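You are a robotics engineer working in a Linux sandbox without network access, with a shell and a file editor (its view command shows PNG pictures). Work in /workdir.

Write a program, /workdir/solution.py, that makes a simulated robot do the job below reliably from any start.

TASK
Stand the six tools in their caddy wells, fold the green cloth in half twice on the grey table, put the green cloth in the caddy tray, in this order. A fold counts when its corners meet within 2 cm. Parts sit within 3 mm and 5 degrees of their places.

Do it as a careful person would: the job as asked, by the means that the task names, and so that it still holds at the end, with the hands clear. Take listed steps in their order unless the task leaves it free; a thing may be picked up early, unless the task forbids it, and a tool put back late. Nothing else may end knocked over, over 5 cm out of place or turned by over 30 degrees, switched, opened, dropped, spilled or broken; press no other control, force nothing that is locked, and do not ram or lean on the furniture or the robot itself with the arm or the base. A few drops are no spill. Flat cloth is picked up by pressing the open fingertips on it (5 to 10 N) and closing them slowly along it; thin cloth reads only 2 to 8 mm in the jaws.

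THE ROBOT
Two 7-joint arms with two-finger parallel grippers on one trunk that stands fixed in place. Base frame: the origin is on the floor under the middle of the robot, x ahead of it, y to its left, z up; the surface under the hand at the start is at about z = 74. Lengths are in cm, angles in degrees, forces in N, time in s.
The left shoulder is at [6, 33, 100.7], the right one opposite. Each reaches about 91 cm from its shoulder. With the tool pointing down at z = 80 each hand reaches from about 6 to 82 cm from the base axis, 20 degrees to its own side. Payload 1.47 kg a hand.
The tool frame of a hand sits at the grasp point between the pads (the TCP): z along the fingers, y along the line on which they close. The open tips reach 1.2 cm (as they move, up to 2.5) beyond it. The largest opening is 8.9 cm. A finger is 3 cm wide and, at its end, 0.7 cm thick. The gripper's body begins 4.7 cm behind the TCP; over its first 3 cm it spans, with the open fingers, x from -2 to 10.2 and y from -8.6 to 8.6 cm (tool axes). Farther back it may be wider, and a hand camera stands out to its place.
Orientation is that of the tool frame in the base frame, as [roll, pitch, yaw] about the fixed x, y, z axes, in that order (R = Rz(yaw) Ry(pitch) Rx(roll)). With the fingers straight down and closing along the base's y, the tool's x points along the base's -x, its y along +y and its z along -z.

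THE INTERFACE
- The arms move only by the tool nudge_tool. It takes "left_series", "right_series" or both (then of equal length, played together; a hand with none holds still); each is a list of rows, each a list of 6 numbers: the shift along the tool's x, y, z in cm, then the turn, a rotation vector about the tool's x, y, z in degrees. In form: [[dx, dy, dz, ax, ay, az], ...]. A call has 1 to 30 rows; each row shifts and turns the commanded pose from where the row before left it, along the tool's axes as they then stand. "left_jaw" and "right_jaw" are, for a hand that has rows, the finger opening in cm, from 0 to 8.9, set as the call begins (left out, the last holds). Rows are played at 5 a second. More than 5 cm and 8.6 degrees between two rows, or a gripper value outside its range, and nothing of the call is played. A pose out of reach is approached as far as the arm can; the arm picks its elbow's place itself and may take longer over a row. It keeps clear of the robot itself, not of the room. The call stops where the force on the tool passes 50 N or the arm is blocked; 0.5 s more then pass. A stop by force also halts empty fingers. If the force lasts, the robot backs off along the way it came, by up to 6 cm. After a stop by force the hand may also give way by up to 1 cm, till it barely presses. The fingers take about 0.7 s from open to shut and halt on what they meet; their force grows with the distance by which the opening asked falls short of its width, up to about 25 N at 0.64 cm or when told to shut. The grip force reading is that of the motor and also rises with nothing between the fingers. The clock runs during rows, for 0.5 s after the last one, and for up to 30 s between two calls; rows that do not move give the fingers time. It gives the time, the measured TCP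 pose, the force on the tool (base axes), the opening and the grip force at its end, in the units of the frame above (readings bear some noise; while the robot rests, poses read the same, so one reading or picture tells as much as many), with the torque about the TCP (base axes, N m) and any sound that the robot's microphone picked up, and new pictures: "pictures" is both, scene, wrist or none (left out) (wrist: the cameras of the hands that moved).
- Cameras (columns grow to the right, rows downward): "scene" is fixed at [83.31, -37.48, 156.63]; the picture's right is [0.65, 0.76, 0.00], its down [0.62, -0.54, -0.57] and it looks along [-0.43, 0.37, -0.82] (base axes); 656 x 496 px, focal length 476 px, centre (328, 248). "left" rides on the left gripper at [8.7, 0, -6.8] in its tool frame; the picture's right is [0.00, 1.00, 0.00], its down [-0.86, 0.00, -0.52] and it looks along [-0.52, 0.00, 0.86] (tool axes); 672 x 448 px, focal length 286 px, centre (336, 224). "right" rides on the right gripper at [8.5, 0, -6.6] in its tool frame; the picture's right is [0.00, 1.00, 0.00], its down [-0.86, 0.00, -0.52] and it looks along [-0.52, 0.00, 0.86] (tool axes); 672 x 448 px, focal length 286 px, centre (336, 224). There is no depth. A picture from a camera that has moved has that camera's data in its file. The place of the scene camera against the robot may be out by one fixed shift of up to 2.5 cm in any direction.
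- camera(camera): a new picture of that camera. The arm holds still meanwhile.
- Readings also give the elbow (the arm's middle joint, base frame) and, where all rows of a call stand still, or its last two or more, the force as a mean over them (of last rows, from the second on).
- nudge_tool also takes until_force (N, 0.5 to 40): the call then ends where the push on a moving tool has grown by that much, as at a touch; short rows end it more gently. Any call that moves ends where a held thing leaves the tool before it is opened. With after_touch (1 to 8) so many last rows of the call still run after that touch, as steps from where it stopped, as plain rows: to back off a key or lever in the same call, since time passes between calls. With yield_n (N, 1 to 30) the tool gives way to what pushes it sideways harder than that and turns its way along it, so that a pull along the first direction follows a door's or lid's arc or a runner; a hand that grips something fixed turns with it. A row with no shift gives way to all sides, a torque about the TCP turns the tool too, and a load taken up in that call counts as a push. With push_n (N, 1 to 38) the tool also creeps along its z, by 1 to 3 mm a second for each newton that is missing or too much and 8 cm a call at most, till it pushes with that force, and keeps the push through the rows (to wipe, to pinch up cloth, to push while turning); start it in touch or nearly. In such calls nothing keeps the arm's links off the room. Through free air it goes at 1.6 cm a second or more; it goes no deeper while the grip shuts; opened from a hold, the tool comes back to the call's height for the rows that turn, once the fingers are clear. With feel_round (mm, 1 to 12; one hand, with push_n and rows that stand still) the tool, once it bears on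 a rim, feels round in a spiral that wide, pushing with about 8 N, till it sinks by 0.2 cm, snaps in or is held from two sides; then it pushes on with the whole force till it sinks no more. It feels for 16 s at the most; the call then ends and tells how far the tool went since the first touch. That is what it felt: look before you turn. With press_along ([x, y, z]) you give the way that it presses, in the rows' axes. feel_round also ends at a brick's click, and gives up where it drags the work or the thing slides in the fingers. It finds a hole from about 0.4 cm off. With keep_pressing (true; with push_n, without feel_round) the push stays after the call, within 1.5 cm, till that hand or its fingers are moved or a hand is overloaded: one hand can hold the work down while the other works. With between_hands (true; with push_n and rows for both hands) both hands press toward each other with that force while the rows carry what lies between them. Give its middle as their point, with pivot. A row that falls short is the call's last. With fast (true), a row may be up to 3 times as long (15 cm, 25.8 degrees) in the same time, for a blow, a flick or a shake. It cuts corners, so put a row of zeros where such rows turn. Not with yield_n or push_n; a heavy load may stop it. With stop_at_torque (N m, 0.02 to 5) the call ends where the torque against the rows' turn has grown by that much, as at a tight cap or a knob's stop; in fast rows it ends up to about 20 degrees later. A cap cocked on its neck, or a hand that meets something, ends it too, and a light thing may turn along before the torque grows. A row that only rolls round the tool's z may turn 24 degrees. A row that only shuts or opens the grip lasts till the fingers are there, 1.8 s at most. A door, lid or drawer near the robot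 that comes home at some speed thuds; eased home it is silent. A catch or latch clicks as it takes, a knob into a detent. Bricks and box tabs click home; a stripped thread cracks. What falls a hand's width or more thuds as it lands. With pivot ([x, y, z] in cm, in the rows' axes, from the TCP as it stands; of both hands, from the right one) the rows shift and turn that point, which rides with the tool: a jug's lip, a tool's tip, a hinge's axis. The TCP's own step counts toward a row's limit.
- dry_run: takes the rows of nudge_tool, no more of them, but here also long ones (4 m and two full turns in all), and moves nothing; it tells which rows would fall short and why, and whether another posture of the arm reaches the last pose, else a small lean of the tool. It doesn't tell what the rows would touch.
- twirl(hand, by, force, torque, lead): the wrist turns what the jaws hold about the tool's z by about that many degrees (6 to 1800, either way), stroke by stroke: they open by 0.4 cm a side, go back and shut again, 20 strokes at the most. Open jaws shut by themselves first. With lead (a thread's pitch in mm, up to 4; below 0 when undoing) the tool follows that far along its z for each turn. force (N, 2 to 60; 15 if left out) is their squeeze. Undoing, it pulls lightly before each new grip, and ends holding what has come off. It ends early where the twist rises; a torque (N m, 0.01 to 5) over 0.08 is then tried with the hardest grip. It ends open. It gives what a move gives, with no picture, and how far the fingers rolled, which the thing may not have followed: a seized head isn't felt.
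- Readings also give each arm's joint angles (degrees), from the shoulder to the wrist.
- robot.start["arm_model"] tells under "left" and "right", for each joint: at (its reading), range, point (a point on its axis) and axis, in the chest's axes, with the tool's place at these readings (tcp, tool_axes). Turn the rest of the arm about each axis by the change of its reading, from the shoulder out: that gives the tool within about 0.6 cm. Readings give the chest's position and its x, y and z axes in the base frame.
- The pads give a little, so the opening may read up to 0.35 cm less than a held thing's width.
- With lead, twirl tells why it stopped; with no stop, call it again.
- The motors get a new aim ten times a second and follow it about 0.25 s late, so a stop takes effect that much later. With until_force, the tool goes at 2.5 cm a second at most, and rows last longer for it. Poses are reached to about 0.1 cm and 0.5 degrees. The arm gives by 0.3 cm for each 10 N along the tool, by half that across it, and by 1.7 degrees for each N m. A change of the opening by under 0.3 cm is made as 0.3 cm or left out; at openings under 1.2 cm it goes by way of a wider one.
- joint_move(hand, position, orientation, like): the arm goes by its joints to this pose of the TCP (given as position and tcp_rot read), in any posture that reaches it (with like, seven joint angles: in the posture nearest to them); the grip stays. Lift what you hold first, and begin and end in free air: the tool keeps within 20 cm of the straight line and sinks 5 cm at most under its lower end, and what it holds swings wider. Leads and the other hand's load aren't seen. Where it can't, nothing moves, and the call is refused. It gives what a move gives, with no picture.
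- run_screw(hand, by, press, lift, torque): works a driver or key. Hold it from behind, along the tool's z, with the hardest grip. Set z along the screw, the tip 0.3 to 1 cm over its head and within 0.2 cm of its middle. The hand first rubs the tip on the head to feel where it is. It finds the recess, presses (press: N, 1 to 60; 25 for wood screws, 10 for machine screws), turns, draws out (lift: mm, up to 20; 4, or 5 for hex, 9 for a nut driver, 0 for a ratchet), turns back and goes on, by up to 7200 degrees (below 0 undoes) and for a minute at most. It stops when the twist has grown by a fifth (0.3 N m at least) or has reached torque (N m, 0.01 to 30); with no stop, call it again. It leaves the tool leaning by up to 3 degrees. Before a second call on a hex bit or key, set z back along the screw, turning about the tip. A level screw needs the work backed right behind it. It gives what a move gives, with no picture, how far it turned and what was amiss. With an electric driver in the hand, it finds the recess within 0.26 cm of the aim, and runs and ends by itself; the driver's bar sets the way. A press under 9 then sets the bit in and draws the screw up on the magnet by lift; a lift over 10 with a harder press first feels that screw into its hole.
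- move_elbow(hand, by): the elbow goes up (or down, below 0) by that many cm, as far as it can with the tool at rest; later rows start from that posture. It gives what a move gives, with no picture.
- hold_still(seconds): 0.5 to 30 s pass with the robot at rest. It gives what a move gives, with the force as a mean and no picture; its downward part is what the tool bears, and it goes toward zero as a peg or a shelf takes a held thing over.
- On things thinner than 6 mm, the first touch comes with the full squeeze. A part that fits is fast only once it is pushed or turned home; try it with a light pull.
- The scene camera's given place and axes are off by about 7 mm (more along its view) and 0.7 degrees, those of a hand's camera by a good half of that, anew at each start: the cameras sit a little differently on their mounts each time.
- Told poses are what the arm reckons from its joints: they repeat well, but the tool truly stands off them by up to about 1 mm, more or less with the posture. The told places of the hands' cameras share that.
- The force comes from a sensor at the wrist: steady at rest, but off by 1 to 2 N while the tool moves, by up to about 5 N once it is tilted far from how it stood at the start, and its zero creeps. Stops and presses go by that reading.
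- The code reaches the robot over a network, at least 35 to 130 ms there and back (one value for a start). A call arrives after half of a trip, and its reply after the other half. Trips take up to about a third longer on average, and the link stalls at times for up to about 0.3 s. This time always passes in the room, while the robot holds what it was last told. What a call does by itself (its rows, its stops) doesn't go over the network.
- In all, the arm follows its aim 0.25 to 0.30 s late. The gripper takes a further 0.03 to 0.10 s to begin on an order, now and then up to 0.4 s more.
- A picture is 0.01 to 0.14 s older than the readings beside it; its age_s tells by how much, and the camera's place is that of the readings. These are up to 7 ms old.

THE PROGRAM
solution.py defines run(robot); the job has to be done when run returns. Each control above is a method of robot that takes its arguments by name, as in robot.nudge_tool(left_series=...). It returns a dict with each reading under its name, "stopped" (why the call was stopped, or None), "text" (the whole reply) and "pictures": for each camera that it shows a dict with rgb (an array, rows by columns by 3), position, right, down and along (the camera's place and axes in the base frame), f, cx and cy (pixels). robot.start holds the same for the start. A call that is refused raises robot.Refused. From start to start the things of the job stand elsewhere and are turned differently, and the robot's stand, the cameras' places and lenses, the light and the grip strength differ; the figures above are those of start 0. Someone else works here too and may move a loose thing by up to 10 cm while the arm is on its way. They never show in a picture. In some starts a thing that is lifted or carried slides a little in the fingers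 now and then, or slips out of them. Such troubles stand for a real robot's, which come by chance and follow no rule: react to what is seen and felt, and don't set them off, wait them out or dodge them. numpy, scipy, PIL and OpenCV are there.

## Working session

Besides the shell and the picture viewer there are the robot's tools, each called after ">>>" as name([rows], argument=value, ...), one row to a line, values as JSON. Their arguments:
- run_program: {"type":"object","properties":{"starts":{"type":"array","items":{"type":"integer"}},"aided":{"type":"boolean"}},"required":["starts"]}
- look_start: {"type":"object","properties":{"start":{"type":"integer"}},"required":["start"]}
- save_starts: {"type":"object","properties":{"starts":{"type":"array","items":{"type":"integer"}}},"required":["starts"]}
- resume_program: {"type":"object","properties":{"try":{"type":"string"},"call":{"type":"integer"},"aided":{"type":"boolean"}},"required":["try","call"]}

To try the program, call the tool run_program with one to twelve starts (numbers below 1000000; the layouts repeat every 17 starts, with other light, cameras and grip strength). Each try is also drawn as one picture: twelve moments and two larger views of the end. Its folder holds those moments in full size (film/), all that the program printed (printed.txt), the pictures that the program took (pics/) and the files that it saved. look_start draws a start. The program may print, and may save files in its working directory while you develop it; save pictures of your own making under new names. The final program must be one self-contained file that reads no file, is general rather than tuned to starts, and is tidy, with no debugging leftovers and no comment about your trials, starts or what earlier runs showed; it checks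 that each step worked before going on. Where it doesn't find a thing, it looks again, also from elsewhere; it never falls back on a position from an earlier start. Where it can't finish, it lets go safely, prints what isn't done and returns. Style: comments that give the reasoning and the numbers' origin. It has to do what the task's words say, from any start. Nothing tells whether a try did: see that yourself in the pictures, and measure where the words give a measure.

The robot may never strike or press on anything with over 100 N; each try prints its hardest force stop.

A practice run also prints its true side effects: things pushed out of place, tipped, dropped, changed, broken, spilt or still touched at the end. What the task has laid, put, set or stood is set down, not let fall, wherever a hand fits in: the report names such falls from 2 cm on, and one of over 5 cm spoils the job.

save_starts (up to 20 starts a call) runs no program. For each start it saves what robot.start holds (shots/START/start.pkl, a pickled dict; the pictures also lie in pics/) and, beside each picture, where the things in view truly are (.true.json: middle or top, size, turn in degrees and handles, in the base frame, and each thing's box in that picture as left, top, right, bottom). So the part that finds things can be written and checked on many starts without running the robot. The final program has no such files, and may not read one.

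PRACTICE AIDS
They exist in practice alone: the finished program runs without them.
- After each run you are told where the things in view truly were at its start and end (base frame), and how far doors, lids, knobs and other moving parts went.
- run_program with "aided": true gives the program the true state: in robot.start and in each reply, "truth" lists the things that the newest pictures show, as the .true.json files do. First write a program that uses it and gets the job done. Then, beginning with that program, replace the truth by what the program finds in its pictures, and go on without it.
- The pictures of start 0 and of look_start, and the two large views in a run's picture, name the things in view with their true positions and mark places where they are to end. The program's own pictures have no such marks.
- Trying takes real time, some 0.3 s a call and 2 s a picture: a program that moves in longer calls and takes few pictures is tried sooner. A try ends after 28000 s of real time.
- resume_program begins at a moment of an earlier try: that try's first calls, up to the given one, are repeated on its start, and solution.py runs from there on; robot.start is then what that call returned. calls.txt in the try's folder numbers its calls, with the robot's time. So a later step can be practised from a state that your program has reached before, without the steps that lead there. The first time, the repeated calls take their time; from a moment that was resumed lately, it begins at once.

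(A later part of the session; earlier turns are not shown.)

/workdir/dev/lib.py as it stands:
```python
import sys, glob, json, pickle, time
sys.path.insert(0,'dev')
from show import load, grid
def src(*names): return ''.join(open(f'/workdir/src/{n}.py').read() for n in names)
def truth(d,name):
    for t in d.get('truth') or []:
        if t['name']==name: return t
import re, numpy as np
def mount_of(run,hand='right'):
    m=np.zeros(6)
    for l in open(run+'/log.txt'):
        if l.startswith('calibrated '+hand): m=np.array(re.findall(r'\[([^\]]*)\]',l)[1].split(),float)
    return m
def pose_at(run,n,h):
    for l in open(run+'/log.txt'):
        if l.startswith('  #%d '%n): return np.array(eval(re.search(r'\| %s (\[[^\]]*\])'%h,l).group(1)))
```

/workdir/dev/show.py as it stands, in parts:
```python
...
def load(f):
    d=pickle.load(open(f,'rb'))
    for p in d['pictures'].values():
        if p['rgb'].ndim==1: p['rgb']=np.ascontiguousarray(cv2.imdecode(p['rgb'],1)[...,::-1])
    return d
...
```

```bash
cd /workdir; for d in runs/051_start*; do echo "--- $d"; grep -E "^(== |\*\*|SETBACK|END|CRASH)" $d/log.txt | sed -E 's/ +/ /g; s/([0-9]\.[0-9])[0-9]+/\1/g; s/\[ /[/g; s/ \]/]/g; s/stopped in row/row/; s/; the commanded.*//' | awk '/^== /{printf "%s ", substr($NF,1,4); next} {print}' | cut -c1-210 | head -24; done
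```

```text
--- runs/051_start0
** tipped lens fluid bottle
pot spra blow brus tube bott ** raise lens fluid bottle 83.8 1.8 left [45.6 18.0 75.0 255.5 -4.7 -18.2] [43.5 8.4 76.7 120. 32.5 -56.2] T [45.9, 18.6, 75.2] 90
SETBACK the hand doesn't get to the lens fluid bottle
bott ** raise lens fluid bottle 87.8 1.9 left [45.6 17.9 75.1 256.7 -5.2 -22.2] [43.5 8.5 76.7 120. 32.5 -56.2] T [45.9, 18.6, 75.2] 90
SETBACK the hand doesn't get to the lens fluid bottle
bott ** raise lens fluid bottle 91.6 1.7 left [45.6 17.9 75.2 256.0 -6.4 -25.9] [43.5 8.6 76.6 120. 32.5 -56.2] T [45.9, 18.6, 75.2] 90
SETBACK the hand doesn't get to the lens fluid bottle
bott ** raise lens fluid bottle 89.9 1.9 left [45.6 17.9 75.1 257.2 -5.5 -24.3] [43.4 8.6 76.6 120. 32.5 -56.2] T [45.9, 18.6, 75.2] 90
SETBACK the hand doesn't get to the lens fluid bottle
bott ** raise lens fluid bottle 86.1 2.0 left [45.6 18.0 75.0 257.2 -4.6 -20.6] [43.5 8.5 76.7 120. 32.5 -56.2] T [45.9, 18.6, 75.2] 90
SETBACK the hand doesn't get to the lens fluid bottle
bott SETBACK there's no way to stand the lens fluid bottle up
bott ** raise lens fluid bottle 90.6 1.9 left [45.6 17.9 75.2 257.3 -5.6 -24.9] [43.5 8.5 76.6 120. 32.5 -56.2] T [45.9, 18.6, 75.2] 90
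SETBACK the hand doesn't get to the lens fluid bottle
bott ** raise lens fluid bottle 90.8 1.8 left [45.6 17.9 75.2 256.9 -5.8 -25.2] [43.4 8.6 76.6 120. 32.5 -56.2] T [45.9, 18.6, 75.2] 90
SETBACK the hand doesn't get to the lens fluid bottle
bott ** raise lens fluid bottle 91.9 1.7 left [45.6 17.8 75.2 256.2 -6.4 -26.2] [43.4 8.6 76.6 120. 32.5 -56.2] T [45.9, 18.6, 75.2] 90
SETBACK the hand doesn't get to the lens fluid bottle
END time
--- runs/051_start1
** tipped red lens brush
SETBACK the left arm doesn't get there
pot spra blow bott tube brus ** raise red lens brush 56.7 -2.2 right [46.2 -11.7 75.3 -253.2 -6.2 20.8] [50.8 -5.8 76.9 -150. 30.3 17.5] T [46.6, -13.6, 76.5] 75
brus ** raise red lens brush 71.9 1.4 left [52.3 -4.5 74.9 222.2 -12.5 -11.3] [50.8 -6.3 77.3 150. 47.6 -27.5] T [53.8, -3.7, 75.4] 90
brus ** raise red lens brush 57.2 7.8 right [51.8 -5.6 75.3 -208.1 -2.0 1.0] [51.0 -5.7 77.2 -150. 47.6 27.5] T [53.1, -6.4, 76.7] 72
brus ** raise red lens brush 71.1 -0.9 left [52.4 -4.8 74.9 218.8 -12.5 -10.1] [50.9 -6.4 77.3 150. 47.6 -27.5] T [54.0, -4.1, 75.4] 90
END time
--- runs/051_start11
** tipped air blower
SETBACK the left arm doesn't get there
SETBACK the left arm doesn't get there
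SETBACK the left arm doesn't get there
SETBACK the left arm doesn't get there
SETBACK the left arm doesn't get there
SETBACK the left arm doesn't get there
SETBACK the left arm doesn't get there
SETBACK the left arm doesn't get there
SETBACK the left arm doesn't get there
SETBACK the left arm doesn't get there
SETBACK the left arm doesn't get there
SETBACK the left arm doesn't get there
SETBACK the left arm doesn't get there
SETBACK the left arm doesn't get there
SETBACK the left arm doesn't get there
SETBACK the left arm doesn't get there
SETBACK the left arm doesn't get there
SETBACK the left arm doesn't get there
SETBACK the left arm doesn't get there
SETBACK the left arm doesn't get there
END out of its well: putty pot, screen spray, air blower, lens fluid bottle, red lens brush, swab tube
--- runs/051_start13
** tipped swab tube
pot spra blow bott brus tube ** raise swab tube 89.3 -2.9 left [50.5 5.8 75.3 247.3 -9.3 -22.4] [49.7 6.4 78.5 150. 56.2 -32.5] T [50.5, 5.6, 75.7] 90
SETBACK the hand doesn't get to the swab tube
tube ** raise swab tube 89.4 -2.9 left [50.5 5.9 75.4 247.4 -9.4 -22.6] [49.7 6.4 78.5 150. 56.2 -32.5] T [50.5, 5.6, 75.7] 90
SETBACK the hand doesn't get to the swab tube
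tube ** raise swab tube 90.2 -2.9 left [50.5 5.8 75.3 246.8 -9.9 -23.2] [49.7 6.4 78.5 150. 56.2 -32.5] T [50.5, 5.6, 75.7] 90
SETBACK the hand doesn't get to the swab tube
tube ** raise swab tube 89.1 -2.9 left [50.4 5.8 75.3 247.8 -9.1 -22.3] [49.5 6.4 78.5 150. 56.2 -32.5] T [50.4, 5.6, 75.7] 90
SETBACK the hand doesn't get to the swab tube
tube ** raise swab tube 89.1 -2.9 left [50.4 5.9 75.4 248.0 -9.0 -22.4] [49.5 6.4 78.5 150. 56.2 -32.5] T [50.4, 5.6, 75.7] 90
SETBACK the hand doesn't get to the swab tube
tube ** raise swab tube 88.6 -2.8 left [50.4 5.8 75.3 248.2 -8.7 -22.] [49.5 6.4 78.5 150. 56.2 -32.5] T [50.4, 5.6, 75.7] 90
SETBACK the hand doesn't get to the swab tube
tube ** raise swab tube 89.5 -2.9 left [50.4 5.8 75.3 247.6 -9.3 -22.7] [49.5 6.4 78.5 150. 56.2 -32.5] T [50.4, 5.6, 75.7] 90
SETBACK the hand doesn't get to the swab tube
tube ** raise swab tube 88.8 -2.9 left [50.4 5.8 75.4 248.1 -8.8 -22.0] [49.5 6.4 78.5 150. 56.2 -32.5] T [50.4, 5.6, 75.7] 90
END time
--- runs/051_start15
** tipped air blower
SETBACK the right arm doesn't get there
SETBACK the right arm doesn't get there
pot spra blow bott brus tube ** TOOLS DONE 256.6
** tipped swab tube
tube SETBACK the swab tube isn't where it was
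tube SETBACK the swab tube isn't where it was
tube SETBACK the swab tube isn't where it was
tube SETBACK the swab tube isn't where it was
tube SETBACK the swab tube isn't where it was
tube SETBACK the swab tube isn't where it was
tube SETBACK the swab tube isn't where it was
END time
--- runs/051_start2
** tipped red lens brush
pot spra blow bott tube brus ** raise red lens brush 57.3 0.1 left [48.4 2.7 75.0 147.4 6.4 -4.1] [48.1 2.8 77.3 120. 32.5 -56.2] T [49.5, 2.0, 76.5] 74
brus ** raise red lens brush 56.8 -2.1 right [49.1 3.0 75.5 -249.5 -7.6 20.5] [36.2 10.8 76.9 -120. 17.5 30.3] T [50.0, 1.4, 76.6] 74
SETBACK the hand doesn't get to the red lens brush
brus ** raise red lens brush 55.5 -2.2 right [49.2 2.9 75.1 -240.7 -10.0 17.9] [36.1 10.6 76.9 -120. 17.5 30.3] T [50.0, 1.4, 76.6] 74
SETBACK the hand doesn't get to the red lens brush
brus ** raise red lens brush 55.2 -2.2 right [49.2 2.9 75.1 -241.1 -9.7 17.7] [36.2 10.6 76.9 -120. 17.5 30.3] T [50.0, 1.4, 76.6] 74
SETBACK the hand doesn't get to the red lens brush
brus ** raise red lens brush 56.1 -2.2 right [49.3 2.9 75.0 -240.9 -10.2 18.4] [36.1 10.6 77.0 -120. 17.5 30.3] T [50.0, 1.4, 76.6] 74
SETBACK the hand doesn't get to the red lens brush
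END time
--- runs/051_start3
** tipped swab tube
pot spra blow brus bott ** raise lens fluid bottle 87.0 -0.0 left [42.9 2.8 75.7 141.0 40.4 -32.7] [48.7 10.0 76.3 300. 17.5 -30.3] T [41.9, 3.6, 75.2] 90
SETBACK the hand doesn't get to the lens fluid bottle
bott ** raise lens fluid bottle 86.6 -0.2 left [42.3 2.3 75.7 140.7 40.0 -32.7] [42.7 3.3 76.3 270. -0. -35.] T [41.5, 3.1, 75.2] 90
SETBACK the hand doesn't get to the lens fluid bottle
bott ** raise lens fluid bottle 87.3 -0.0 left [42.1 2.2 75.7 142.2 41.3 -32.0] [53.5 9.7 76.3 300. 17.5 -30.3] T [41.2, 2.9, 75.2] 90
SETBACK the hand doesn't get to the lens fluid bottle
tube ** raise swab tube 90.3 7.6 left [50.1 -2.7 75.1 258.3 -5.1 -24.7] [54.3 3.0 78.5 150. 56.2 -32.5] T [50.2, -2.7, 75.7] 90
tube bott ** raise lens fluid bottle 87.1 -0.0 left [42. 2.1 75.7 141.1 40.5 -32.7] [53.0 9.6 76.3 300. 17.5 -30.3] T [41.1, 2.9, 75.2] 90
SETBACK the hand doesn't get to the lens fluid bottle
bott ** raise lens fluid bottle 85.7 -0.0 left [42.0 2.2 75.7 140.5 39.1 -32.2] [53.2 9.3 76.3 300. 17.5 -30.3] T [41.1, 2.9, 75.2] 90
SETBACK the hand doesn't get to the lens fluid bottle
bott ** raise lens fluid bottle 87.0 -0.0 left [42. 2.1 75.7 141.6 40.7 -32.2] [53.1 9.5 76.3 300. 17.5 -30.3] T [41.1, 2.9, 75.2] 90
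SETBACK the hand doesn't get to the lens fluid bottle
END time
--- runs/051_start4
** tipped screen spray
pot blow bott SETBACK the lens fluid bottle isn't where it was
bott SETBACK the lens fluid bottle isn't where it was
bott SETBACK the lens fluid bottle isn't where it was
brus tube spra ** raise screen spray 93.4 5.2 right [36.8 1.6 75.5 -119.6 14.0 24.7] [37.8 -5.1 78.3 0. 65. 0.] T [36.1, 0.4, 75.9] 90
spra bott ** TOOLS DONE 325.6
--- runs/051_start6
** tipped screen spray
pot blow bott brus tube spra ** raise screen spray 80.5 -2.7 left [52.9 20.2 76. 263.2 -3.0 -25.3] [50.8 10.8 78.2 150. 47.6 -27.5] T [53.0, 21.3, 76.7] 80
spra ** TOOLS DONE 266.0
** tipped red lens brush
brus ** raise red lens brush 57.6 2.8 right [58.8 10.3 75.3 -179.0 -2.6 -0.0] [59.1 9.7 77.2 -150. 47.6 27.5] T [60.2, 10.2, 76.5] 74
brus ** raise red lens brush 54.8 7.1 left [59.5 10.0 75.4 209.0 -8.6 -4.7] [53.9 5.8 77.0 150. 38.9 -22.5] T [60.9, 10.6, 76.8] 70
brus ** raise red lens brush 57.4 1.8 right [55.7 6.8 75.2 -201.5 -11.5 4.5] [59.2 9.7 77.0 -150. 38.9 22.5] T [57.2, 6.2, 76.5] 74
END time
--- runs/051_start7
** tipped lens fluid bottle
pot spra blow brus tube bott ** raise lens fluid bottle 86.7 -0.4 left [41.1 11.3 75.1 288.3 6.8 -20.6] [55.3 6.9 76.7 120. 32.5 -56.2] T [41.0, 11.9, 75.2] 90
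SETBACK the hand doesn't get to the lens fluid bottle
bott ** raise lens fluid bottle 91.9 -0.4 left [41.2 11.2 75.2 288.9 8.7 -25.5] [55.2 7.2 76.6 120. 32.5 -56.2] T [41.0, 11.9, 75.2] 90
SETBACK the hand doesn't get to the lens fluid bottle
bott ** raise lens fluid bottle 91.0 -0.4 left [41.2 11.2 75.2 288.8 8.4 -24.6] [55.2 7.1 76.6 120. 32.5 -56.2] T [41.0, 11.9, 75.2] 90
SETBACK the hand doesn't get to the lens fluid bottle
bott ** raise lens fluid bottle 90.4 -0.4 left [41.2 11.2 75.1 288.9 8.2 -24.0] [55.3 7.1 76.6 120. 32.5 -56.2] T [41.0, 11.9, 75.2] 90
SETBACK the hand doesn't get to the lens fluid bottle
bott ** raise lens fluid bottle 90.5 -0.4 left [41.2 11.2 75.2 288.4 8.0 -24.1] [55.3 7.0 76.6 120. 32.5 -56.2] T [41.0, 11.9, 75.2] 90
SETBACK the hand doesn't get to the lens fluid bottle
bott ** raise lens fluid bottle 92.5 -0.4 left [41.2 11.1 75.2 289.4 9.1 -26.0] [55.2 7.0 76.6 120. 32.5 -56.2] T [41.0, 11.9, 75.2] 90
SETBACK the hand doesn't get to the lens fluid bottle
bott ** raise lens fluid bottle 91.2 -0.4 left [41.2 11.2 75.2 288.7 8.4 -24.9] [55.2 7.2 76.6 120. 32.5 -56.2] T [41.0, 11.9, 75.2] 90
SETBACK the hand doesn't get to the lens fluid bottle
bott ** raise lens fluid bottle 92.9 -0.4 left [41.2 11.1 75.2 289.2 9.1 -26.3] [55.2 7.1 76.6 120. 32.5 -56.2] T [41.0, 11.9, 75.2] 90
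SETBACK the hand doesn't get to the lens fluid bottle
bott ** raise lens fluid bottle 91.8 -0.4 left [41.1 11.1 75.2 289.2 8.8 -25.4] [55.1 7.3 76.6 120. 32.5 -56.2] T [40.9, 11.9, 75.2] 90
SETBACK the hand doesn't get to the lens fluid bottle
END time
--- runs/051_start8
** tipped putty pot
pot spra blow bott brus tube ** TOOLS DONE 230.4
** tipped lens fluid bottle
bott ** raise lens fluid bottle 94.3 5.1 right [51.2 13.5 75.2 -145.8 24.3 16.4] [43.6 1.7 76.6 -270. 0. 65.] T [53.7, 15.3, 75.2] 90
bott ** raise lens fluid bottle 88.9 7.4 right [43.2 7.7 75.7 -82.3 -7.1 53.4] [49.6 13.3 76.3 -270. 0. 35.] T [43.3, 6.5, 75.2] 90
bott ** TOOLS DONE 359.3
--- runs/051_start9
** tipped air blower
pot spra blow bott brus tube ** TOOLS DONE 234.6
** tipped swab tube
tube SETBACK the swab tube isn't where it was
tube ** raise swab tube 90.0 7.3 left [41.8 6.8 75.1 236.1 -13.9 -20.8] [52.9 6.4 78.5 150. 56.2 -32.5] T [41.9, 6.7, 75.7] 90
SETBACK the left arm doesn't get there
tube ** TOOLS DONE 337.8
```

```bash
cd /workdir && sed -n '/tipped air/,$p' runs/051_start11/log.txt | head -16 | cut -c1-330; grep -B8 "tipped air" runs/051_start11/log.txt | cut -c1-250; echo; sed -n '/tipped air/,$p' runs/051_start15/log.txt | head -16 | cut -c1-330; python3 - <<'EOF'
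import sys; sys.path.insert(0,'dev')
from lib import *
d=pickle.load(open('shots/0/start.pkl','rb')); print([j['range'] for j in d['arm_model']['left']['joints']] if 'joints' in d['arm_model']['left'] else d['arm_model']['left'])
for n in range(18,30):
    try: d=load(f'runs/051_start11/r{n:03d}.pkl'); print(n,d['left_joint angles'],d['left_elbow'])
    except Exception as e: pass
EOF
```

```text
** tipped air blower
  #22 nudge w98 t68.9 left_jaw=8.9  | l [52.91, 12.23, 89.16, 160.97, -34.0, 14.0] 13 F[0.2, -0.1, -0.1] g8.85 0.0 j7 4.9
      > left hand out of reach, approached as far as the arm can: row 3 (row 3: joint 4 at its end (1 is at the shoulder); short by 1.8 cm and 5.0 degrees)
      cloth [[51.2, -17.4, 74.2], [42.1, -21.3, 74.1], [31.2, -32.2, 74.1], [48.6, -29.1, 74.1]] 0.2 79.8
SETBACK the left arm doesn't get there
  #23 nudge w99 t69.7 left_jaw=8.9  | l [52.89, 12.23, 89.11, 160.97, -34.1, 14.03] 1 F[0.3, -0.1, -0.3] g8.85 0.0 j7 4.9
  #24 nudge w101 t70.9   | l [52.9, 12.24, 91.77, 160.97, -34.0, 14.0] 3 F[0.3, -0.1, -0.8] g8.85 0.0 j7 5.0
  #25 nudge w102 t71.7 left_jaw=8.9  | l [52.58, 12.33, 91.94, 162.14, -32.95, 13.9] 11 F[0.6, -0.1, -0.5] g8.85 0.1 j7 6.1
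      > left hand out of reach, approached as far as the arm can: row 1 (row 1: joint 4 at its end (1 is at the shoulder); short by 0.4 cm and 1.0 degrees)
      cloth [[51.2, -17.4, 74.2], [42.1, -21.3, 74.1], [31.2, -32.2, 74.1], [48.6, -29.1, 74.1]] 0.2 79.8
SETBACK the left arm doesn't get there
  #26 nudge w104 t72.5 left_jaw=8.9  | l [52.59, 12.34, 91.99, 162.04, -32.92, 13.95] 1 F[0.3, 0.0, -0.4] g8.85 0.1 j7 6.1
  #27 nudge w105 t73.5   | l [52.59, 12.36, 92.0, 162.04, -32.92, 13.95] 2 F[0.2, 0.1, -0.4] g8.85 0.0 j7 6.1
  #28 nudge w107 t74.4 left_jaw=8.9  | l [52.68, 12.42, 92.13, 162.04, -32.92, 13.95] 11 F[0.2, 0.0, -0.4] g8.85 0.0 j7 5.9
      > left hand out of reach, approached as far as the arm can: row 1 (row 1: joint 4 at its end (1 is at the shoulder); short by 0.8 cm and 2.0 degrees)
      cloth [[51.2, -17.4, 74.2], [42.1, -21.3, 74.1], [31.2, -32.2, 74.1], [48.6, -29.1, 74.1]] 0.2 79.8
  pick 78.5 0.9748827714230024 [50.87 12.82 74.4 ] [ 0.07 -0.08  0.  ] T [50.9, 12.9, 79.8] 0
  #17 nudge w85 t61.4 left_jaw=2.5  | l [50.74, 12.92, 78.48, 157.5, 0.05, -0.13] 1 F[-0.1, 0.4, 0.5] g3.34 21.6 j7 -1.6
      cloth [[51.2, -17.4, 74.2], [42.1, -21.3, 74.1], [31.2, -32.2, 74.1], [48.6, -29.1, 74.1]] 0.2 79.8
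  #18 nudge w89 t63.4   | l [50.72, 12.92, 81.48, 157.45, -36.82, 15.64] 7 F[0.1, -0.1, -0.9] g3.34 21.0 j7 -1.5
  #19 nudge w91 t65.0 left_jaw=6.1  | l [50.71, 12.93, 81.46, 157.45, -36.82, 15.64] 3 F[0.2, 0.1, -0.2] g6.04 0.1 j7 -1.5
  #20 nudge w92 t66.0 left_jaw=8.04  | l [50.71, 12.93, 81.46, 157.45, -36.82, 15.64] 1 F[0.1, -0.1, -0.2] g8.06 0.1 j7 -1.5
  #21 nudge w94 t67.4   | l [53.8, 11.66, 85.57, 157.55, -36.75, 15.54] 7 F[0.2, 0.4, -0.4] g8.06 0.2 j7 0.2
      > left hand out of reach, approached as far as the arm can: row 4 (row 4: the arm is stretched; short by 1.6 cm and 0.0 degrees)
** tipped air blower

** tipped air blower
  #23 nudge w95 t73.3 right_jaw=8.9  | r [33.68, 21.62, 82.43, -149.87, -22.19, -12.56] 11 F[-0.3, 0.3, 0.0] g8.88 0.0 j7 28.1
      > right hand out of reach, approached as far as the arm can: row 2 (row 2: the arm is stretched; short by 3.8 cm and 0.0 degrees)
      cloth [[51.0, -10.1, 74.1], [42.5, -16.4, 74.1], [33.3, -31.0, 74.1], [53.4, -23.3, 74.1]] 0.27 79.3
SETBACK the right arm doesn't get there
  #24 nudge w96 t74.2 right_jaw=8.9  | r [33.67, 21.62, 82.42, -149.87, -22.19, -12.56] 1 F[0.0, 0.1, 0.1] g8.88 0.1 j7 28.1
  #25 nudge w98 t75.4   | r [33.58, 21.45, 84.84, -149.91, -21.95, -12.18] 6 F[0.0, 0.1, -0.3] g8.88 0.0 j7 29.3
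      > right hand out of reach, approached as far as the arm can: row 3 (row 3: the arm is stretched; short by 1.7 cm and 0.0 degrees)
  #26 nudge w100 t76.2 right_jaw=8.9  | r [33.49, 21.24, 85.81, -149.89, -21.9, -12.27] 10 F[0.0, -0.3, 0.2] g8.88 0.0 j7 29.9
      > right hand out of reach, approached as far as the arm can: row 1 (row 1: the arm is stretched; short by 0.8 cm and 0.0 degrees)
      cloth [[51.0, -10.1, 74.1], [42.5, -16.4, 74.1], [33.3, -31.0, 74.1], [53.4, -23.3, 74.1]] 0.27 79.3
SETBACK the right arm doesn't get there
  #27 nudge w101 t77.0 right_jaw=8.9  | r [33.45, 21.24, 85.79, -149.89, -21.9, -12.27] 1 F[-0.2, -0.1, -0.4] g8.88 0.0 j7 29.9
  #28 nudge w102 t78.1   | r [33.39, 21.18, 86.49, -149.91, -21.95, -12.18] 4 F[0.7, 0.0, 0.0] g8.88 0.0 j7 29.7
      > right hand out of reach, approached as far as the arm can: row 2 (row 2: the arm is stretched; short by 1.6 cm and 0.0 degrees)
  #29 nudge w106 t80.5 right_jaw=8.9  | r [37.16, 23.92, 100.12, -125.2, 1.29, 1.66] 9 F[-0.1, 0.3, 0.2] g8.88 0.2 j7 10.6
{'at': [39.55, -13.59, -13.85, 121.81, -3.41, 71.46, -152.79], 'range': [[-175.0, 175.0], [-116.0, 118.0], [-175.0, 175.0], [-3.0, 181.0], [-175.0, 175.0], [-95.0, 178.0], [-175.0, 175.0]], 'point': [[6.0, 33.0, 0.0], [6.0, 33.0, 0.0], [0.69, 37.38, 28.48], [5.31, 35.2, 29.68], [36.6, 19.66, 26.11], [36.6, 19.66, 26.11], [43.36, 16.19, 16.4]], 'axis': [[0.0, 0.0, -1.0], [0.6368, 0.7711, 0.0], [0.1812, -0.1496, -0.972], [0.4389, 0.8968, -0.0562], [-0.8434, 0.4328, 0.3184], [0.4565, 0.8897, 0.0001], [0.0004, -0.0003, 1.0]], 'slides': [False, False, False, False, False, False, False], 'tcp': [43.35, 16.2, 1.42], 'tool_axes': [[-1.0, -0.0008, 0.0004], [-0.0008, 1.0, 0.0003], [-0.0004, 0.0003, -1.0]]}
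22 [23.5, 80.5, 0.7, -3.3, 0.3, 139.5, 4.9] [33.3, 21.11, 100.42]
25 [23.7, 77.7, 0.5, -3.3, 0.2, 141.3, 6.1] [33.2, 21.01, 101.8]
28 [23.6, 77.3, 0.5, -2.7, 0.1, 141.1, 5.9] [33.2, 21.09, 102.0]
```

```bash
cd /workdir && sed -n '/tipped swab/,$p' runs/051_start15/log.txt | grep -v "locate" | head -40 | cut -c1-260; echo; sed -n '/tipped red/,$p' runs/051_start6/log.txt | grep -v "locate" | head -60 | cut -c1-260
```

```text
** tipped swab tube
  #109 nudge w429 t274.8 left_jaw=8.9  | l [49.24, 21.21, 100.0, 144.8, -0.14, -0.02] 6 F[-0.3, 0.0, -0.2] g8.88 0.0 j7 16.1
      cloth [[51.0, -10.1, 74.1], [42.5, -16.4, 74.1], [33.3, -31.0, 74.1], [53.4, -23.3, 74.1]] 0.27 79.3
  #110 nudge w432 t276.7 left_jaw=8.9  | l [40.08, 8.1, 100.03, 144.9, 0.25, -0.17] 6 F[-0.1, -0.2, -0.2] g8.88 0.0 j7 33.0
      cloth [[51.0, -10.1, 74.1], [42.5, -16.4, 74.1], [33.3, -31.0, 74.1], [53.4, -23.3, 74.1]] 0.27 79.3
follow [ 41.91  16.59 234.84] 0.6267942583732058 0.7880434782608696
== swab tube
yaws 150.0 150.0 1.19745 0.8068139552040057
  #111 nudge w436 t278.7 left_jaw=8.9  | l [44.33, 7.58, 87.98, 149.9, -0.04, 0.14] 6 F[-0.5, 0.0, -0.1] g8.88 0.1 j7 37.2
      cloth [[51.0, -10.1, 74.1], [42.5, -16.4, 74.1], [33.3, -31.0, 74.1], [53.4, -23.3, 74.1]] 0.27 79.3
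follow [ 41.98  16.63 234.3 ] 0.6691729323308271 0.8571428571428571
  well [44.33  7.53] [44.32  7.55] [44.34  7.54]
  #112 nudge w439 t280.4 left_jaw=4.2  | l [40.89, 18.24, 88.07, 150.4, 0.05, 0.09] 5 F[-0.2, -0.1, 0.0] g4.2 0.1 j7 32.0
      cloth [[51.0, -10.1, 74.1], [42.5, -16.4, 74.1], [33.3, -31.0, 74.1], [53.4, -23.3, 74.1]] 0.27 79.3
  pick 88.0 0.7569010093941205 [40.91 18.27 74.4 ] [-0.03  0.02  0.  ] T [42.8, 17.1, 75.7] 90
  #113 nudge w445 t284.9 until_force=4  | l [40.82, 18.28, 78.94, 149.9, -0.04, 0.14] 8 F[-0.5, -0.1, 0.0] g4.2 0.1 j7 35.9
      cloth [[51.0, -10.1, 74.1], [42.5, -16.4, 74.1], [33.3, -31.0, 74.1], [53.4, -23.3, 74.1]] 0.27 79.3
  pick 79.0 0.8274486132945499 [42.12 17.44 74.4 ] [ 1.21 -0.83  0.  ] T [42.8, 17.1, 75.7] 90
SETBACK the swab tube isn't where it was
  #114 nudge w447 t286.0 left_jaw=6.2  | l [40.85, 18.3, 78.95, 149.8, -0.14, -0.04] 1 F[-0.1, -0.1, 0.0] g6.2 0.1 j7 35.6
  #115 nudge w449 t287.9   | l [40.85, 18.3, 88.01, 149.8, -0.14, -0.04] 6 F[-0.3, -0.2, -0.3] g6.2 0.0 j7 31.0
  #116 nudge w452 t289.7 left_jaw=8.9  | l [49.27, 21.18, 99.98, 144.7, -0.15, -0.38] 6 F[-0.3, 0.0, -0.1] g8.88 0.0 j7 13.9
      cloth [[51.0, -10.1, 74.1], [42.5, -16.4, 74.1], [33.3, -31.0, 74.1], [53.4, -23.3, 74.1]] 0.27 79.3
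  #117 nudge w455 t291.8 left_jaw=8.9  | l [40.1, 8.13, 99.88, 144.9, 0.17, 0.25] 7 F[-0.3, 0.1, -0.1] g8.88 0.2 j7 30.6
      cloth [[51.0, -10.1, 74.1], [42.5, -16.4, 74.1], [33.3, -31.0, 74.1], [53.4, -23.3, 74.1]] 0.27 79.3
follow [ 41.88  16.59 234.87] 0.667458432304038 0.7785326086956521
== swab tube
yaws 150.0 150.0 1.19745 0.8069994853728137
  #118 nudge w458 t293.8 left_jaw=8.9  | l [44.23, 7.58, 88.05, 150.1, 0.06, 0.31] 6 F[-0.5, -0.1, -0.1] g8.88 0.1 j7 34.7
      cloth [[51.0, -10.1, 74.1], [42.5, -16.4, 74.1], [33.3, -31.0, 74.1], [53.4, -23.3, 74.1]] 0.27 79.3
follow [ 41.95  16.63 234.38] 0.7111111111111111 0.8603773584905661
  well [44.31  7.53] [44.3   7.55] [44.32  7.52]
  #119 nudge w461 t295.5 left_jaw=4.2  | l [41.14, 18.06, 87.91, 150.1, -0.01, -0.22] 5 F[-0.3, 0.4, -0.5] g4.2 0.2 j7 29.1
      cloth [[51.0, -10.1, 74.1], [42.5, -16.4, 74.1], [33.3, -31.0, 74.1], [53.4, -23.3, 74.1]] 0.27 79.3
  pick 88.0 0.7559186792491992 [40.95 18.23 74.4 ] [-0.13  0.08  0.  ] T [42.8, 17.1, 75.7] 90
  #120 nudge w467 t299.9 until_force=4  | l [40.94, 18.28, 79.04, 150.1, -0.01, -0.22] 7 F[-0.1, 0.1, 0.1] g4.2 0.0 j7 32.9
      cloth [[51.0, -10.1, 74.1], [42.5, -16.4, 74.1], [33.3, -31.0, 74.1], [53.4, -23.3, 74.1]] 0.27 79.3
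  pick 79.0 0.8285614293892489 [42.13 17.49 74.4 ] [ 1.18 -0.74  0.  ] T [42.8, 17.1, 75.7] 90
SETBACK the swab tube isn't where it was
  #121 nudge w468 t301.0 left_jaw=6.2  | l [40.93, 18.28, 79.04, 150.1, -0.01, -0.22] 1 F[-0.2, 0.0, -0.1] g6.2 0.0 j7 32.9

** tipped red lens brush
  #109 nudge w470 t287.1 left_jaw=8.9  | l [44.74, 17.31, 100.01, 211.9, 0.02, -0.22] 10 F[0.1, 0.0, 0.0] g8.89 0.2 j7 45.3
      cloth [[51.2, -20.2, 74.1], [43.2, -25.9, 74.1], [33.8, -39.2, 74.1], [49.8, -34.7, 74.1]] 0.24 79.3
  #110 nudge w473 t289.1 left_jaw=8.9  | l [53.16, 3.52, 99.89, 211.8, -0.12, -0.19] 7 F[-0.1, 0.3, -0.3] g8.89 0.0 j7 73.7
      cloth [[51.2, -20.2, 74.1], [43.2, -25.9, 74.1], [33.8, -39.2, 74.1], [49.8, -34.7, 74.1]] 0.24 79.3
follow [ 45.96   8.6  121.92] 0.5353260869565217 0.6907890829175576
  ends 1.1392817743335102 (np.float64(0.8613523788962696), array([55.98, 10.34, 74.48]), array([0.84, 0.01, 0.53])) 1.0150846506609243 (np.float64(0.8759221251262945), array([60.53, 10.41, 77.79]), array([-0.78, -0.  , -0.63]))
  search red lens brush 0.8613523788962696 [55.98 10.34 74.48] [0.84 0.01 0.53]
== red lens brush
** raise red lens brush 57.65810386882329 2.8022455209675705 right [  58.8    10.38   75.3  -179.09   -2.66   -0.04] [  59.18    9.74   77.23 -150.     47.63   27.5 ] T [60.2, 10.2, 76.5] 74
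  #111 nudge w484 t296.4   | l [30.1, 45.03, 104.21, 120.0, -0.01, 0.22] 13 F[0.2, 0.1, 0.0] g8.89 0.1 j7 -81.7
  #112 nudge w489 t301.0 right_jaw=3.4  | r [59.07, 10.28, 93.02, -179.1, -2.4, 0.16] 18 F[-0.2, -0.8, -0.4] g3.35 0.2 j7 32.3
      cloth [[51.2, -20.2, 74.1], [43.2, -25.9, 74.1], [33.8, -39.2, 74.1], [49.8, -34.7, 74.1]] 0.24 79.3
  #113 nudge w500 t308.8 until_force=3  | r [58.77, 10.44, 75.29, -179.09, -2.89, -0.45] 23 F[-0.2, -0.6, -0.2] g3.35 0.1 j7 25.3
  #114 nudge w502 t310.0 right_jaw=0.5  | r [58.78, 10.44, 75.28, -179.09, -2.89, -0.45] 1 F[-0.2, -0.5, -0.3] g2.02 28.2 j7 25.3
      cloth [[51.2, -20.2, 74.1], [43.2, -25.9, 74.1], [33.8, -39.2, 74.1], [49.8, -34.7, 74.1]] 0.24 79.3
  #115 nudge w513 t316.2   | r [59.21, 9.77, 80.24, -150.18, 47.45, 27.81] 28 F[0.1, -1.5, 0.3] g1.94 27.8 j7 -2.4
  #116 nudge w518 t319.0 until_force=2.5 stopped in row 12 (right hand): the arm was blocked (forearm on something outside); the co | r [59.7, 10.25, 79.26, -150.48, 48.8, 28.9] 18 F[0.4, -1.9, 0.2] g1.94 27.3 j7 -1.3
      > the right forearm leant on something, up to 49 N
      > hardest press of base, trunk or arm so far: 46 N
  #117 nudge w520 t320.0 right_jaw=3.94  | r [59.69, 10.24, 79.13, -150.4, 48.56, 28.72] 1 F[0.1, -1.7, 0.2] g3.96 0.0 j7 -1.5
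      > the right forearm leant on something, up to 13 N
      > hardest press of base, trunk or arm so far: 46 N
  #118 nudge w522 t322.6   | r [55.37, 7.58, 93.47, -150.4, 48.54, 28.55] 10 F[0.5, -1.8, 0.4] g3.96 0.0 j7 -15.1
      > the right forearm leant on something, up to 7 N
      > hardest press of base, trunk or arm so far: 46 N
  #119 nudge w526 t325.3 right_jaw=8.9  | r [44.54, 17.25, 100.05, -148.1, 0.12, 0.19] 10 F[-0.2, -0.4, -0.4] g8.89 0.0 j7 4.0
      > hardest press of base, trunk or arm so far: 46 N
      cloth [[51.2, -20.2, 74.1], [43.2, -25.9, 74.1], [33.8, -39.2, 74.1], [49.8, -34.7, 74.1]] 0.24 79.3
  #120 nudge w528 t327.4 right_jaw=8.9  | r [53.07, 3.52, 100.01, -148.0, -0.31, -0.07] 7 F[-0.1, -0.5, -0.2] g8.89 0.0 j7 -12.7
      > hardest press of base, trunk or arm so far: 46 N
      cloth [[51.2, -20.2, 74.1], [43.2, -25.9, 74.1], [33.8, -39.2, 74.1], [49.8, -34.7, 74.1]] 0.24 79.3
follow [ 45.89   8.63 121.87] 0.5695876288659794 0.6942934782608696
  ends 1.1600625133890687 (np.float64(0.8741322374720155), array([57.24,  8.77, 74.47]), array([0.72, 0.4 , 0.58])) 1.0012504168320233 (np.float64(0.8800640933681065), array([61.18, 10.97, 77.6 ]), array([-0.72, -0.41, -0.57]))
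  search red lens brush 0.8741322374720155 [57.24  8.77 74.47] [0.72 0.4  0.58]
== red lens brush
** raise red lens brush 54.88019253955848 7.157322817311881 left [ 59.53  10.03  75.44 209.02  -8.64  -4.79] [ 53.92   5.82  77.09 150.    38.97 -22.5 ] T [60.9, 10.6, 76.8] 70
  #121 nudge w537 t334.6   | r [32.94, -46.98, 103.91, -150.0, 0.07, 0.27] 15 F[0.0, -0.4, -0.3] g8.89 0.0 j7 -72.4
      > hardest press of base, trunk or arm so far: 46 N
  #122 nudge w542 t338.2 left_jaw=3.4  | l [60.47, 10.6, 92.92, 209.08, -8.84, -4.69] 15 F[-0.2, 0.2, 0.1] g3.35 0.1 j7 54.3
      > hardest press of base, trunk or arm so far: 46 N
      cloth [[51.2, -20.2, 74.1], [43.2, -25.9, 74.1], [33.8, -39.2, 74.1], [49.8, -34.7, 74.1]] 0.24 79.3
  #123 nudge w552 t345.9 until_force=3  | l [59.49, 10.02, 75.4, 208.92, -8.48, -4.91] 22 F[-0.3, 0.4, 0.1] g3.35 0.1 j7 55.5
      > hardest press of base, trunk or arm so far: 46 N
  #124 nudge w555 t347.1 left_jaw=0.5  | l [59.5, 10.02, 75.39, 209.02, -8.47, -4.93] 1 F[-0.4, 0.4, 0.1] g2.02 28.1 j7 55.5
      > hardest press of base, trunk or arm so far: 46 N
      cloth [[51.2, -20.2, 74.1], [43.2, -25.9, 74.1], [33.8, -39.2, 74.1], [49.8, -34.7, 74.1]] 0.24 79.3
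  #125 nudge w571 t354.5   | l [53.94, 5.87, 81.03, 150.14, 39.15, -22.39] 30 F[-0.1, -0.4, -0.5] g2.02 28.0 j7 25.6
      > hardest press of base, trunk or arm so far: 46 N
  #126 nudge w573 t355.3   | l [53.97, 5.85, 80.11, 150.14, 39.15, -22.39] 1 F[0.0, -0.4, -0.6] g2.02 27.9 j7 25.8
      > hardest press of base, trunk or arm so far: 46 N
  #127 nudge w578 t358.7 until_force=2.5 TOUCH | l [53.92, 5.83, 76.8, 150.04, 39.11, -22.45] 18 F[-0.5, -0.1, 0.1] g2.02 27.6 j7 26.2
      > hardest press of base, trunk or arm so far: 46 N
  #128 nudge w580 t359.7 left_jaw=4.02  | l [53.92, 5.83, 76.8, 150.04, 39.11, -22.45] 1 F[-0.2, -0.3, -0.5] g3.96 0.1 j7 26.2
      > hardest press of base, trunk or arm so far: 46 N
  #129 nudge w584 t362.5   | l [50.27, 7.9, 92.51, 150.1, 39.1, -22.48] 10 F[-0.1, -0.3, -0.5] g3.96 0.0 j7 -33.6
      > hardest press of base, trunk or arm so far: 46 N
  #130 nudge w589 t365.5 left_jaw=8.9  | l [54.5, 10.0, 100.05, 121.7, -0.16, 0.26] 12 F[0.0, 0.1, 0.3] g8.89 0.1 j7 -27.7
      > hardest press of base, trunk or arm so far: 46 N
      cloth [[51.2, -20.2, 74.1], [43.2, -25.9, 74.1], [33.8, -39.2, 74.1], [49.8, -34.7, 74.1]] 0.24 79.3
```

```bash
cd /workdir && ls && wc -l src/*.py && cat src/motion.py
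```

```text
dev
pics
runs
shots
solution.py
src
src_014
src_025
src_029
src_036
src_045
src_048
src_049
src_050
start0
viz
   172 src/caddy.py
   781 src/cloth_do.py
   160 src/cloth_see.py
    27 src/main.py
   249 src/motion.py
   289 src/tool_do.py
   205 src/tool_see.py
   111 src/view.py
   160 src/work.py
  2154 total
import contextlib
import itertools

import cv2
import numpy as np
from scipy import ndimage
from scipy.optimize import least_squares, minimize
from scipy.spatial.transform import Rotation

# ---------------------------------------------------------------------------
# Moving the hands
#
# A pose is [x, y, z, yaw, lean_x, lean_y]: the place of the shut fingertips,
# the hand's turn about the vertical (0: camera toward the robot, fingers
# closing along y) and the degrees by which the fingers point toward +x and +y.
# ---------------------------------------------------------------------------

HANDS = ("left", "right")
SHOULDER = {"left": np.array([6.0, 33.0, 100.7]), "right": np.array([6.0, -33.0, 100.7])}
SIDE = {"left": 1, "right": -1}
OTHER = {"left": "right", "right": "left"}
TIP = 2.5    # the shut fingertips lie this far beyond the TCP
OPEN = 8.9   # the largest opening


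class Setback(Exception):
    """An attempt failed; it's worth a new look and another one."""


class GiveUp(Exception):
    """A step can't be finished; the text says why."""


def unit(v):
    v = np.asarray(v, float)
    return v / (np.linalg.norm(v) + 1e-12)


def heading(v):
    return np.degrees(np.arctan2(v[1], v[0]))


def towards(degrees):
    return np.array([np.cos(np.radians(degrees)), np.sin(np.radians(degrees))])


def across(v):
    """v turned a quarter to the left."""
    return np.array([-v[1], v[0]])


def wrap(degrees, period=360.0):
    return (degrees + period / 2) % period - period / 2


def dist(a, b):
    return float(np.linalg.norm(np.asarray(a) - np.asarray(b)))


def pose(xy, z, yaw, lean=(0.0, 0.0)):
    return np.array([xy[0], xy[1], z, yaw, lean[0], lean[1]], float)


def at_height(p, z):
    return pose(p, z, p[3], p[4:])


def axes(p):
    """The tool's axes (columns) at a pose."""
    lean = Rotation.from_rotvec([p[5], -p[4], 0.0], degrees=True)
    return (lean * Rotation.from_euler("z", p[3], degrees=True)).as_matrix() @ np.diag([-1.0, 1.0, -1.0])


def backed_off(p, by):
    """The pose, drawn back along the fingers."""
    return p - np.r_[by * axes(p)[:, 2], 0, 0, 0]


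def wrist(p):
    """From the arm model: the wrist lies 24.7 cm behind the TCP."""
    return p[:3] - (TIP + 24.7) * axes(p)[:, 2]


def reach_left_over(hand, p):
    """How much farther (cm) the arm could stretch at this pose.

    The wrist's joint stands 7.6 cm off the tool's axis and comes at most 64.9 cm from the shoulder.
    """
    z = axes(p)[:, 2]
    to_shoulder = SHOULDER[hand] - wrist(p)
    along = to_shoulder @ z
    return 64.9 - np.hypot(along, np.linalg.norm(to_shoulder - along * z) - 7.6)


def middle_yaw(hand, xy):
    """The yaw at which the last joint is in the middle of its range: the camera points away along the arm."""
    return heading(np.asarray(xy[:2]) - SHOULDER[hand][:2]) + SIDE[hand] * 180


def yaw_room(hand, xy, yaw):
    """How many degrees the last joint is from its nearer stop."""
    return 180 - abs(yaw - middle_yaw(hand, xy))


def free_yaw(hand, xy, yaw):
    """The yaw, give or take full turns, as the last joint can do it, and its room."""
    yaw = middle_yaw(hand, xy) + wrap(yaw - middle_yaw(hand, xy))
    return yaw, yaw_room(hand, xy, yaw)


def in_reach(hand, p, spare=2.5):
    """The pose, leant no more than the arm needs to get there.

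    Nearer than 24 cm to the shoulder the wrist would straighten out and might flip over.
    """
    outward = unit(p[:2] - SHOULDER[hand][:2]) * (1 if reach_left_over(hand, p) < spare else -1)
    for lean in range(0, 42, 2):
        q = pose(p, p[2], p[3], p[4:] + lean * outward)
        if reach_left_over(hand, q) >= spare and dist(wrist(q), SHOULDER[hand]) >= 24:
            break
    return q


def finger_tips(opening):
    """How far the fingertips lie beyond the TCP: the fingers swing back as they open."""
    return np.interp(opening, (2, 4, 6, OPEN), (TIP, 2.4, 2.1, 1.2))


def hand_boxes(opening):
    """Boxes round one half of the hand, in tool axes from the shut fingertips: (least, most).

    Finger, its root, its knuckle, the body with the camera, and the wrist.
    """
    half, tip = opening / 2, finger_tips(opening) - TIP
    return np.array([[(-1.5, half, -7), (1.5, half + 1.3, tip)],
                     [(-1.7, half, -7), (1.7, half + 2.5, tip - 3.6)],
                     [(-2.0, half, -7), (2.0, half + 4.1, tip - 5.2)],
                     [(-2.0, 0, -30), (10.2, 5.0, -7)],
                     [(-5.0, 0, -30), (5.0, 5.0, -10)]])


def hand_clearance(p, opening, balls):
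    """The least distance from the hand to the balls (x, y, z, radius)."""
    local = (balls[:, :3] - p[:3]) @ axes(p)
    local[:, 1] = np.abs(local[:, 1])
    boxes = hand_boxes(opening)[:, :, None]
    outside = np.maximum(np.maximum(boxes[:, 0] - local, local - boxes[:, 1]), 0)
    return np.min(np.linalg.norm(outside, axis=2) - balls[:, 3], initial=9.0)


def aimed(target, z, yaw, tilt=0.0, off=14.0):
    """The pose, with the fingertips at z, whose camera sees the target `off` degrees from the tool's axis."""
    p = pose((0, 0), z, yaw, -tilt * towards(yaw))
    camera = axes(p) @ (8.6, 0, -6.7 - TIP)
    ray = axes(p) @ (-np.sin(np.radians(off)), 0, np.cos(np.radians(off)))
    p[:2] = np.asarray(target[:2]) - camera[:2] - ray[:2] * (target[2] - z - camera[2]) / ray[2]
    return p


class Arms:
    """Both arms, moved by poses in the base frame."""

    def __init__(self, robot):
        self.robot = robot
        self.reading = robot.start

    def call(self, control, **arguments):
        try:
            self.reading = getattr(self.robot, control)(**arguments)
        except self.robot.Refused as refusal:
            raise Setback(str(refusal)) from refusal
        return self.reading

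    def time(self):
        return self.reading["time_s"]

    def tool_axes(self, hand):
        return Rotation.from_euler("xyz", self.reading[hand + "_tcp_rot"], degrees=True).as_matrix()

    def tcp(self, hand):
        return np.array(self.reading[hand + "_position"], float)

    def gap(self, hand):
        return self.reading[hand + "_finger_gap"]

    def force(self, hand):
        return np.array(self.reading[hand + "_force"], float)

    def pose(self, hand):
        R = self.tool_axes(hand)
        lean = unit(R[:2, 2]) * np.degrees(np.arccos(np.clip(-R[2, 2], -1, 1)))
        upright = Rotation.from_rotvec([-lean[1], lean[0], 0.0], degrees=True).as_matrix() @ R
        # The last joint reads 180 less than the hand's turn against the arm, which tells the full turns.
        tip = self.tcp(hand) + TIP * R[:, 2]
        arm = heading(tip[:2] - SHOULDER[hand][:2])
        rough = arm + SIDE[hand] * (self.reading[hand + "_joint angles"][6] + 180)
        return pose(tip, tip[2], rough + wrap(heading(-upright[:2, 0]) - rough), lean)

    def move(self, step=4.0, turn=8.0, jaw=None, rest=0, look=False, **options):
        """Take the hands (left=, right=: a pose or a list of poses) along their ways together.

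        A row is at most `step` cm and `turn` degrees long; `rest` rows stand
        still at the end. Returns whether the move ran to its end.
        """
        ways = {h: np.vstack([self.pose(h), options.pop(h)]) for h in HANDS if h in options}
        legs = np.max([self._leg_rows(way, step, turn) for way in ways.values()], axis=0)
        marks = np.r_[0.0, np.cumsum(np.maximum(legs, 1e-3))]
        count = int(np.ceil(marks[-1]))
        times = np.linspace(0, marks[-1], count + 1)
        if step > 1.5 and "until_force" not in options:
            # A short first and last row keep held things from swinging and the arm from lagging.
            count += 1
            times = np.r_[0.0, (np.arange(1, count) - 0.5) / (count - 1), 1.0] * marks[-1]
        rows = {}
        for hand, way in ways.items():
            poses = np.column_stack([np.interp(times, marks, column) for column in way.T])
            rows[hand] = [self._row(a, b) for a, b in zip(poses, poses[1:])] + [[0.0] * 6] * rest
        for first in range(0, count + rest, 30):
            arguments = dict(options)
            for hand in rows:
                arguments[hand + "_series"] = rows[hand][first:first + 30]
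                opening = jaw.get(hand) if isinstance(jaw, dict) else jaw
                if opening is not None and first == 0:
                    arguments[hand + "_jaw"] = float(opening)
            if look and first + 30 >= count + rest:
                arguments["pictures"] = "wrist"
            if self.call("nudge_tool", **arguments)["stopped"]:
                return False
        return True

    def stay(self, hands, rows=1, jaw=None, **options):
        """Rows that stand still: for the fingers, for pressing or for a mean of the force."""
        for hand in hands:
            options[hand + "_series"] = [[0.0] * 6] * rows
            if jaw is not None:
                options[hand + "_jaw"] = float(jaw)
        return not self.call("nudge_tool", **options)["stopped"]

    @staticmethod
    def _leg_rows(way, step, turn):
        change = np.diff(way, axis=0)
        angle = np.abs(change[:, 3]) + np.linalg.norm(change[:, 4:], axis=1)
        return np.maximum(np.linalg.norm(change[:, :3], axis=1) / step, angle / turn)

    @staticmethod
    def _row(a, b):
        Ra, Rb = axes(a), axes(b)
        shift = Ra.T @ ((b[:3] - TIP * Rb[:, 2]) - (a[:3] - TIP * Ra[:, 2]))
        return [float(v) for v in np.r_[shift, Rotation.from_matrix(Ra.T @ Rb).as_rotvec(degrees=True)]]
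```

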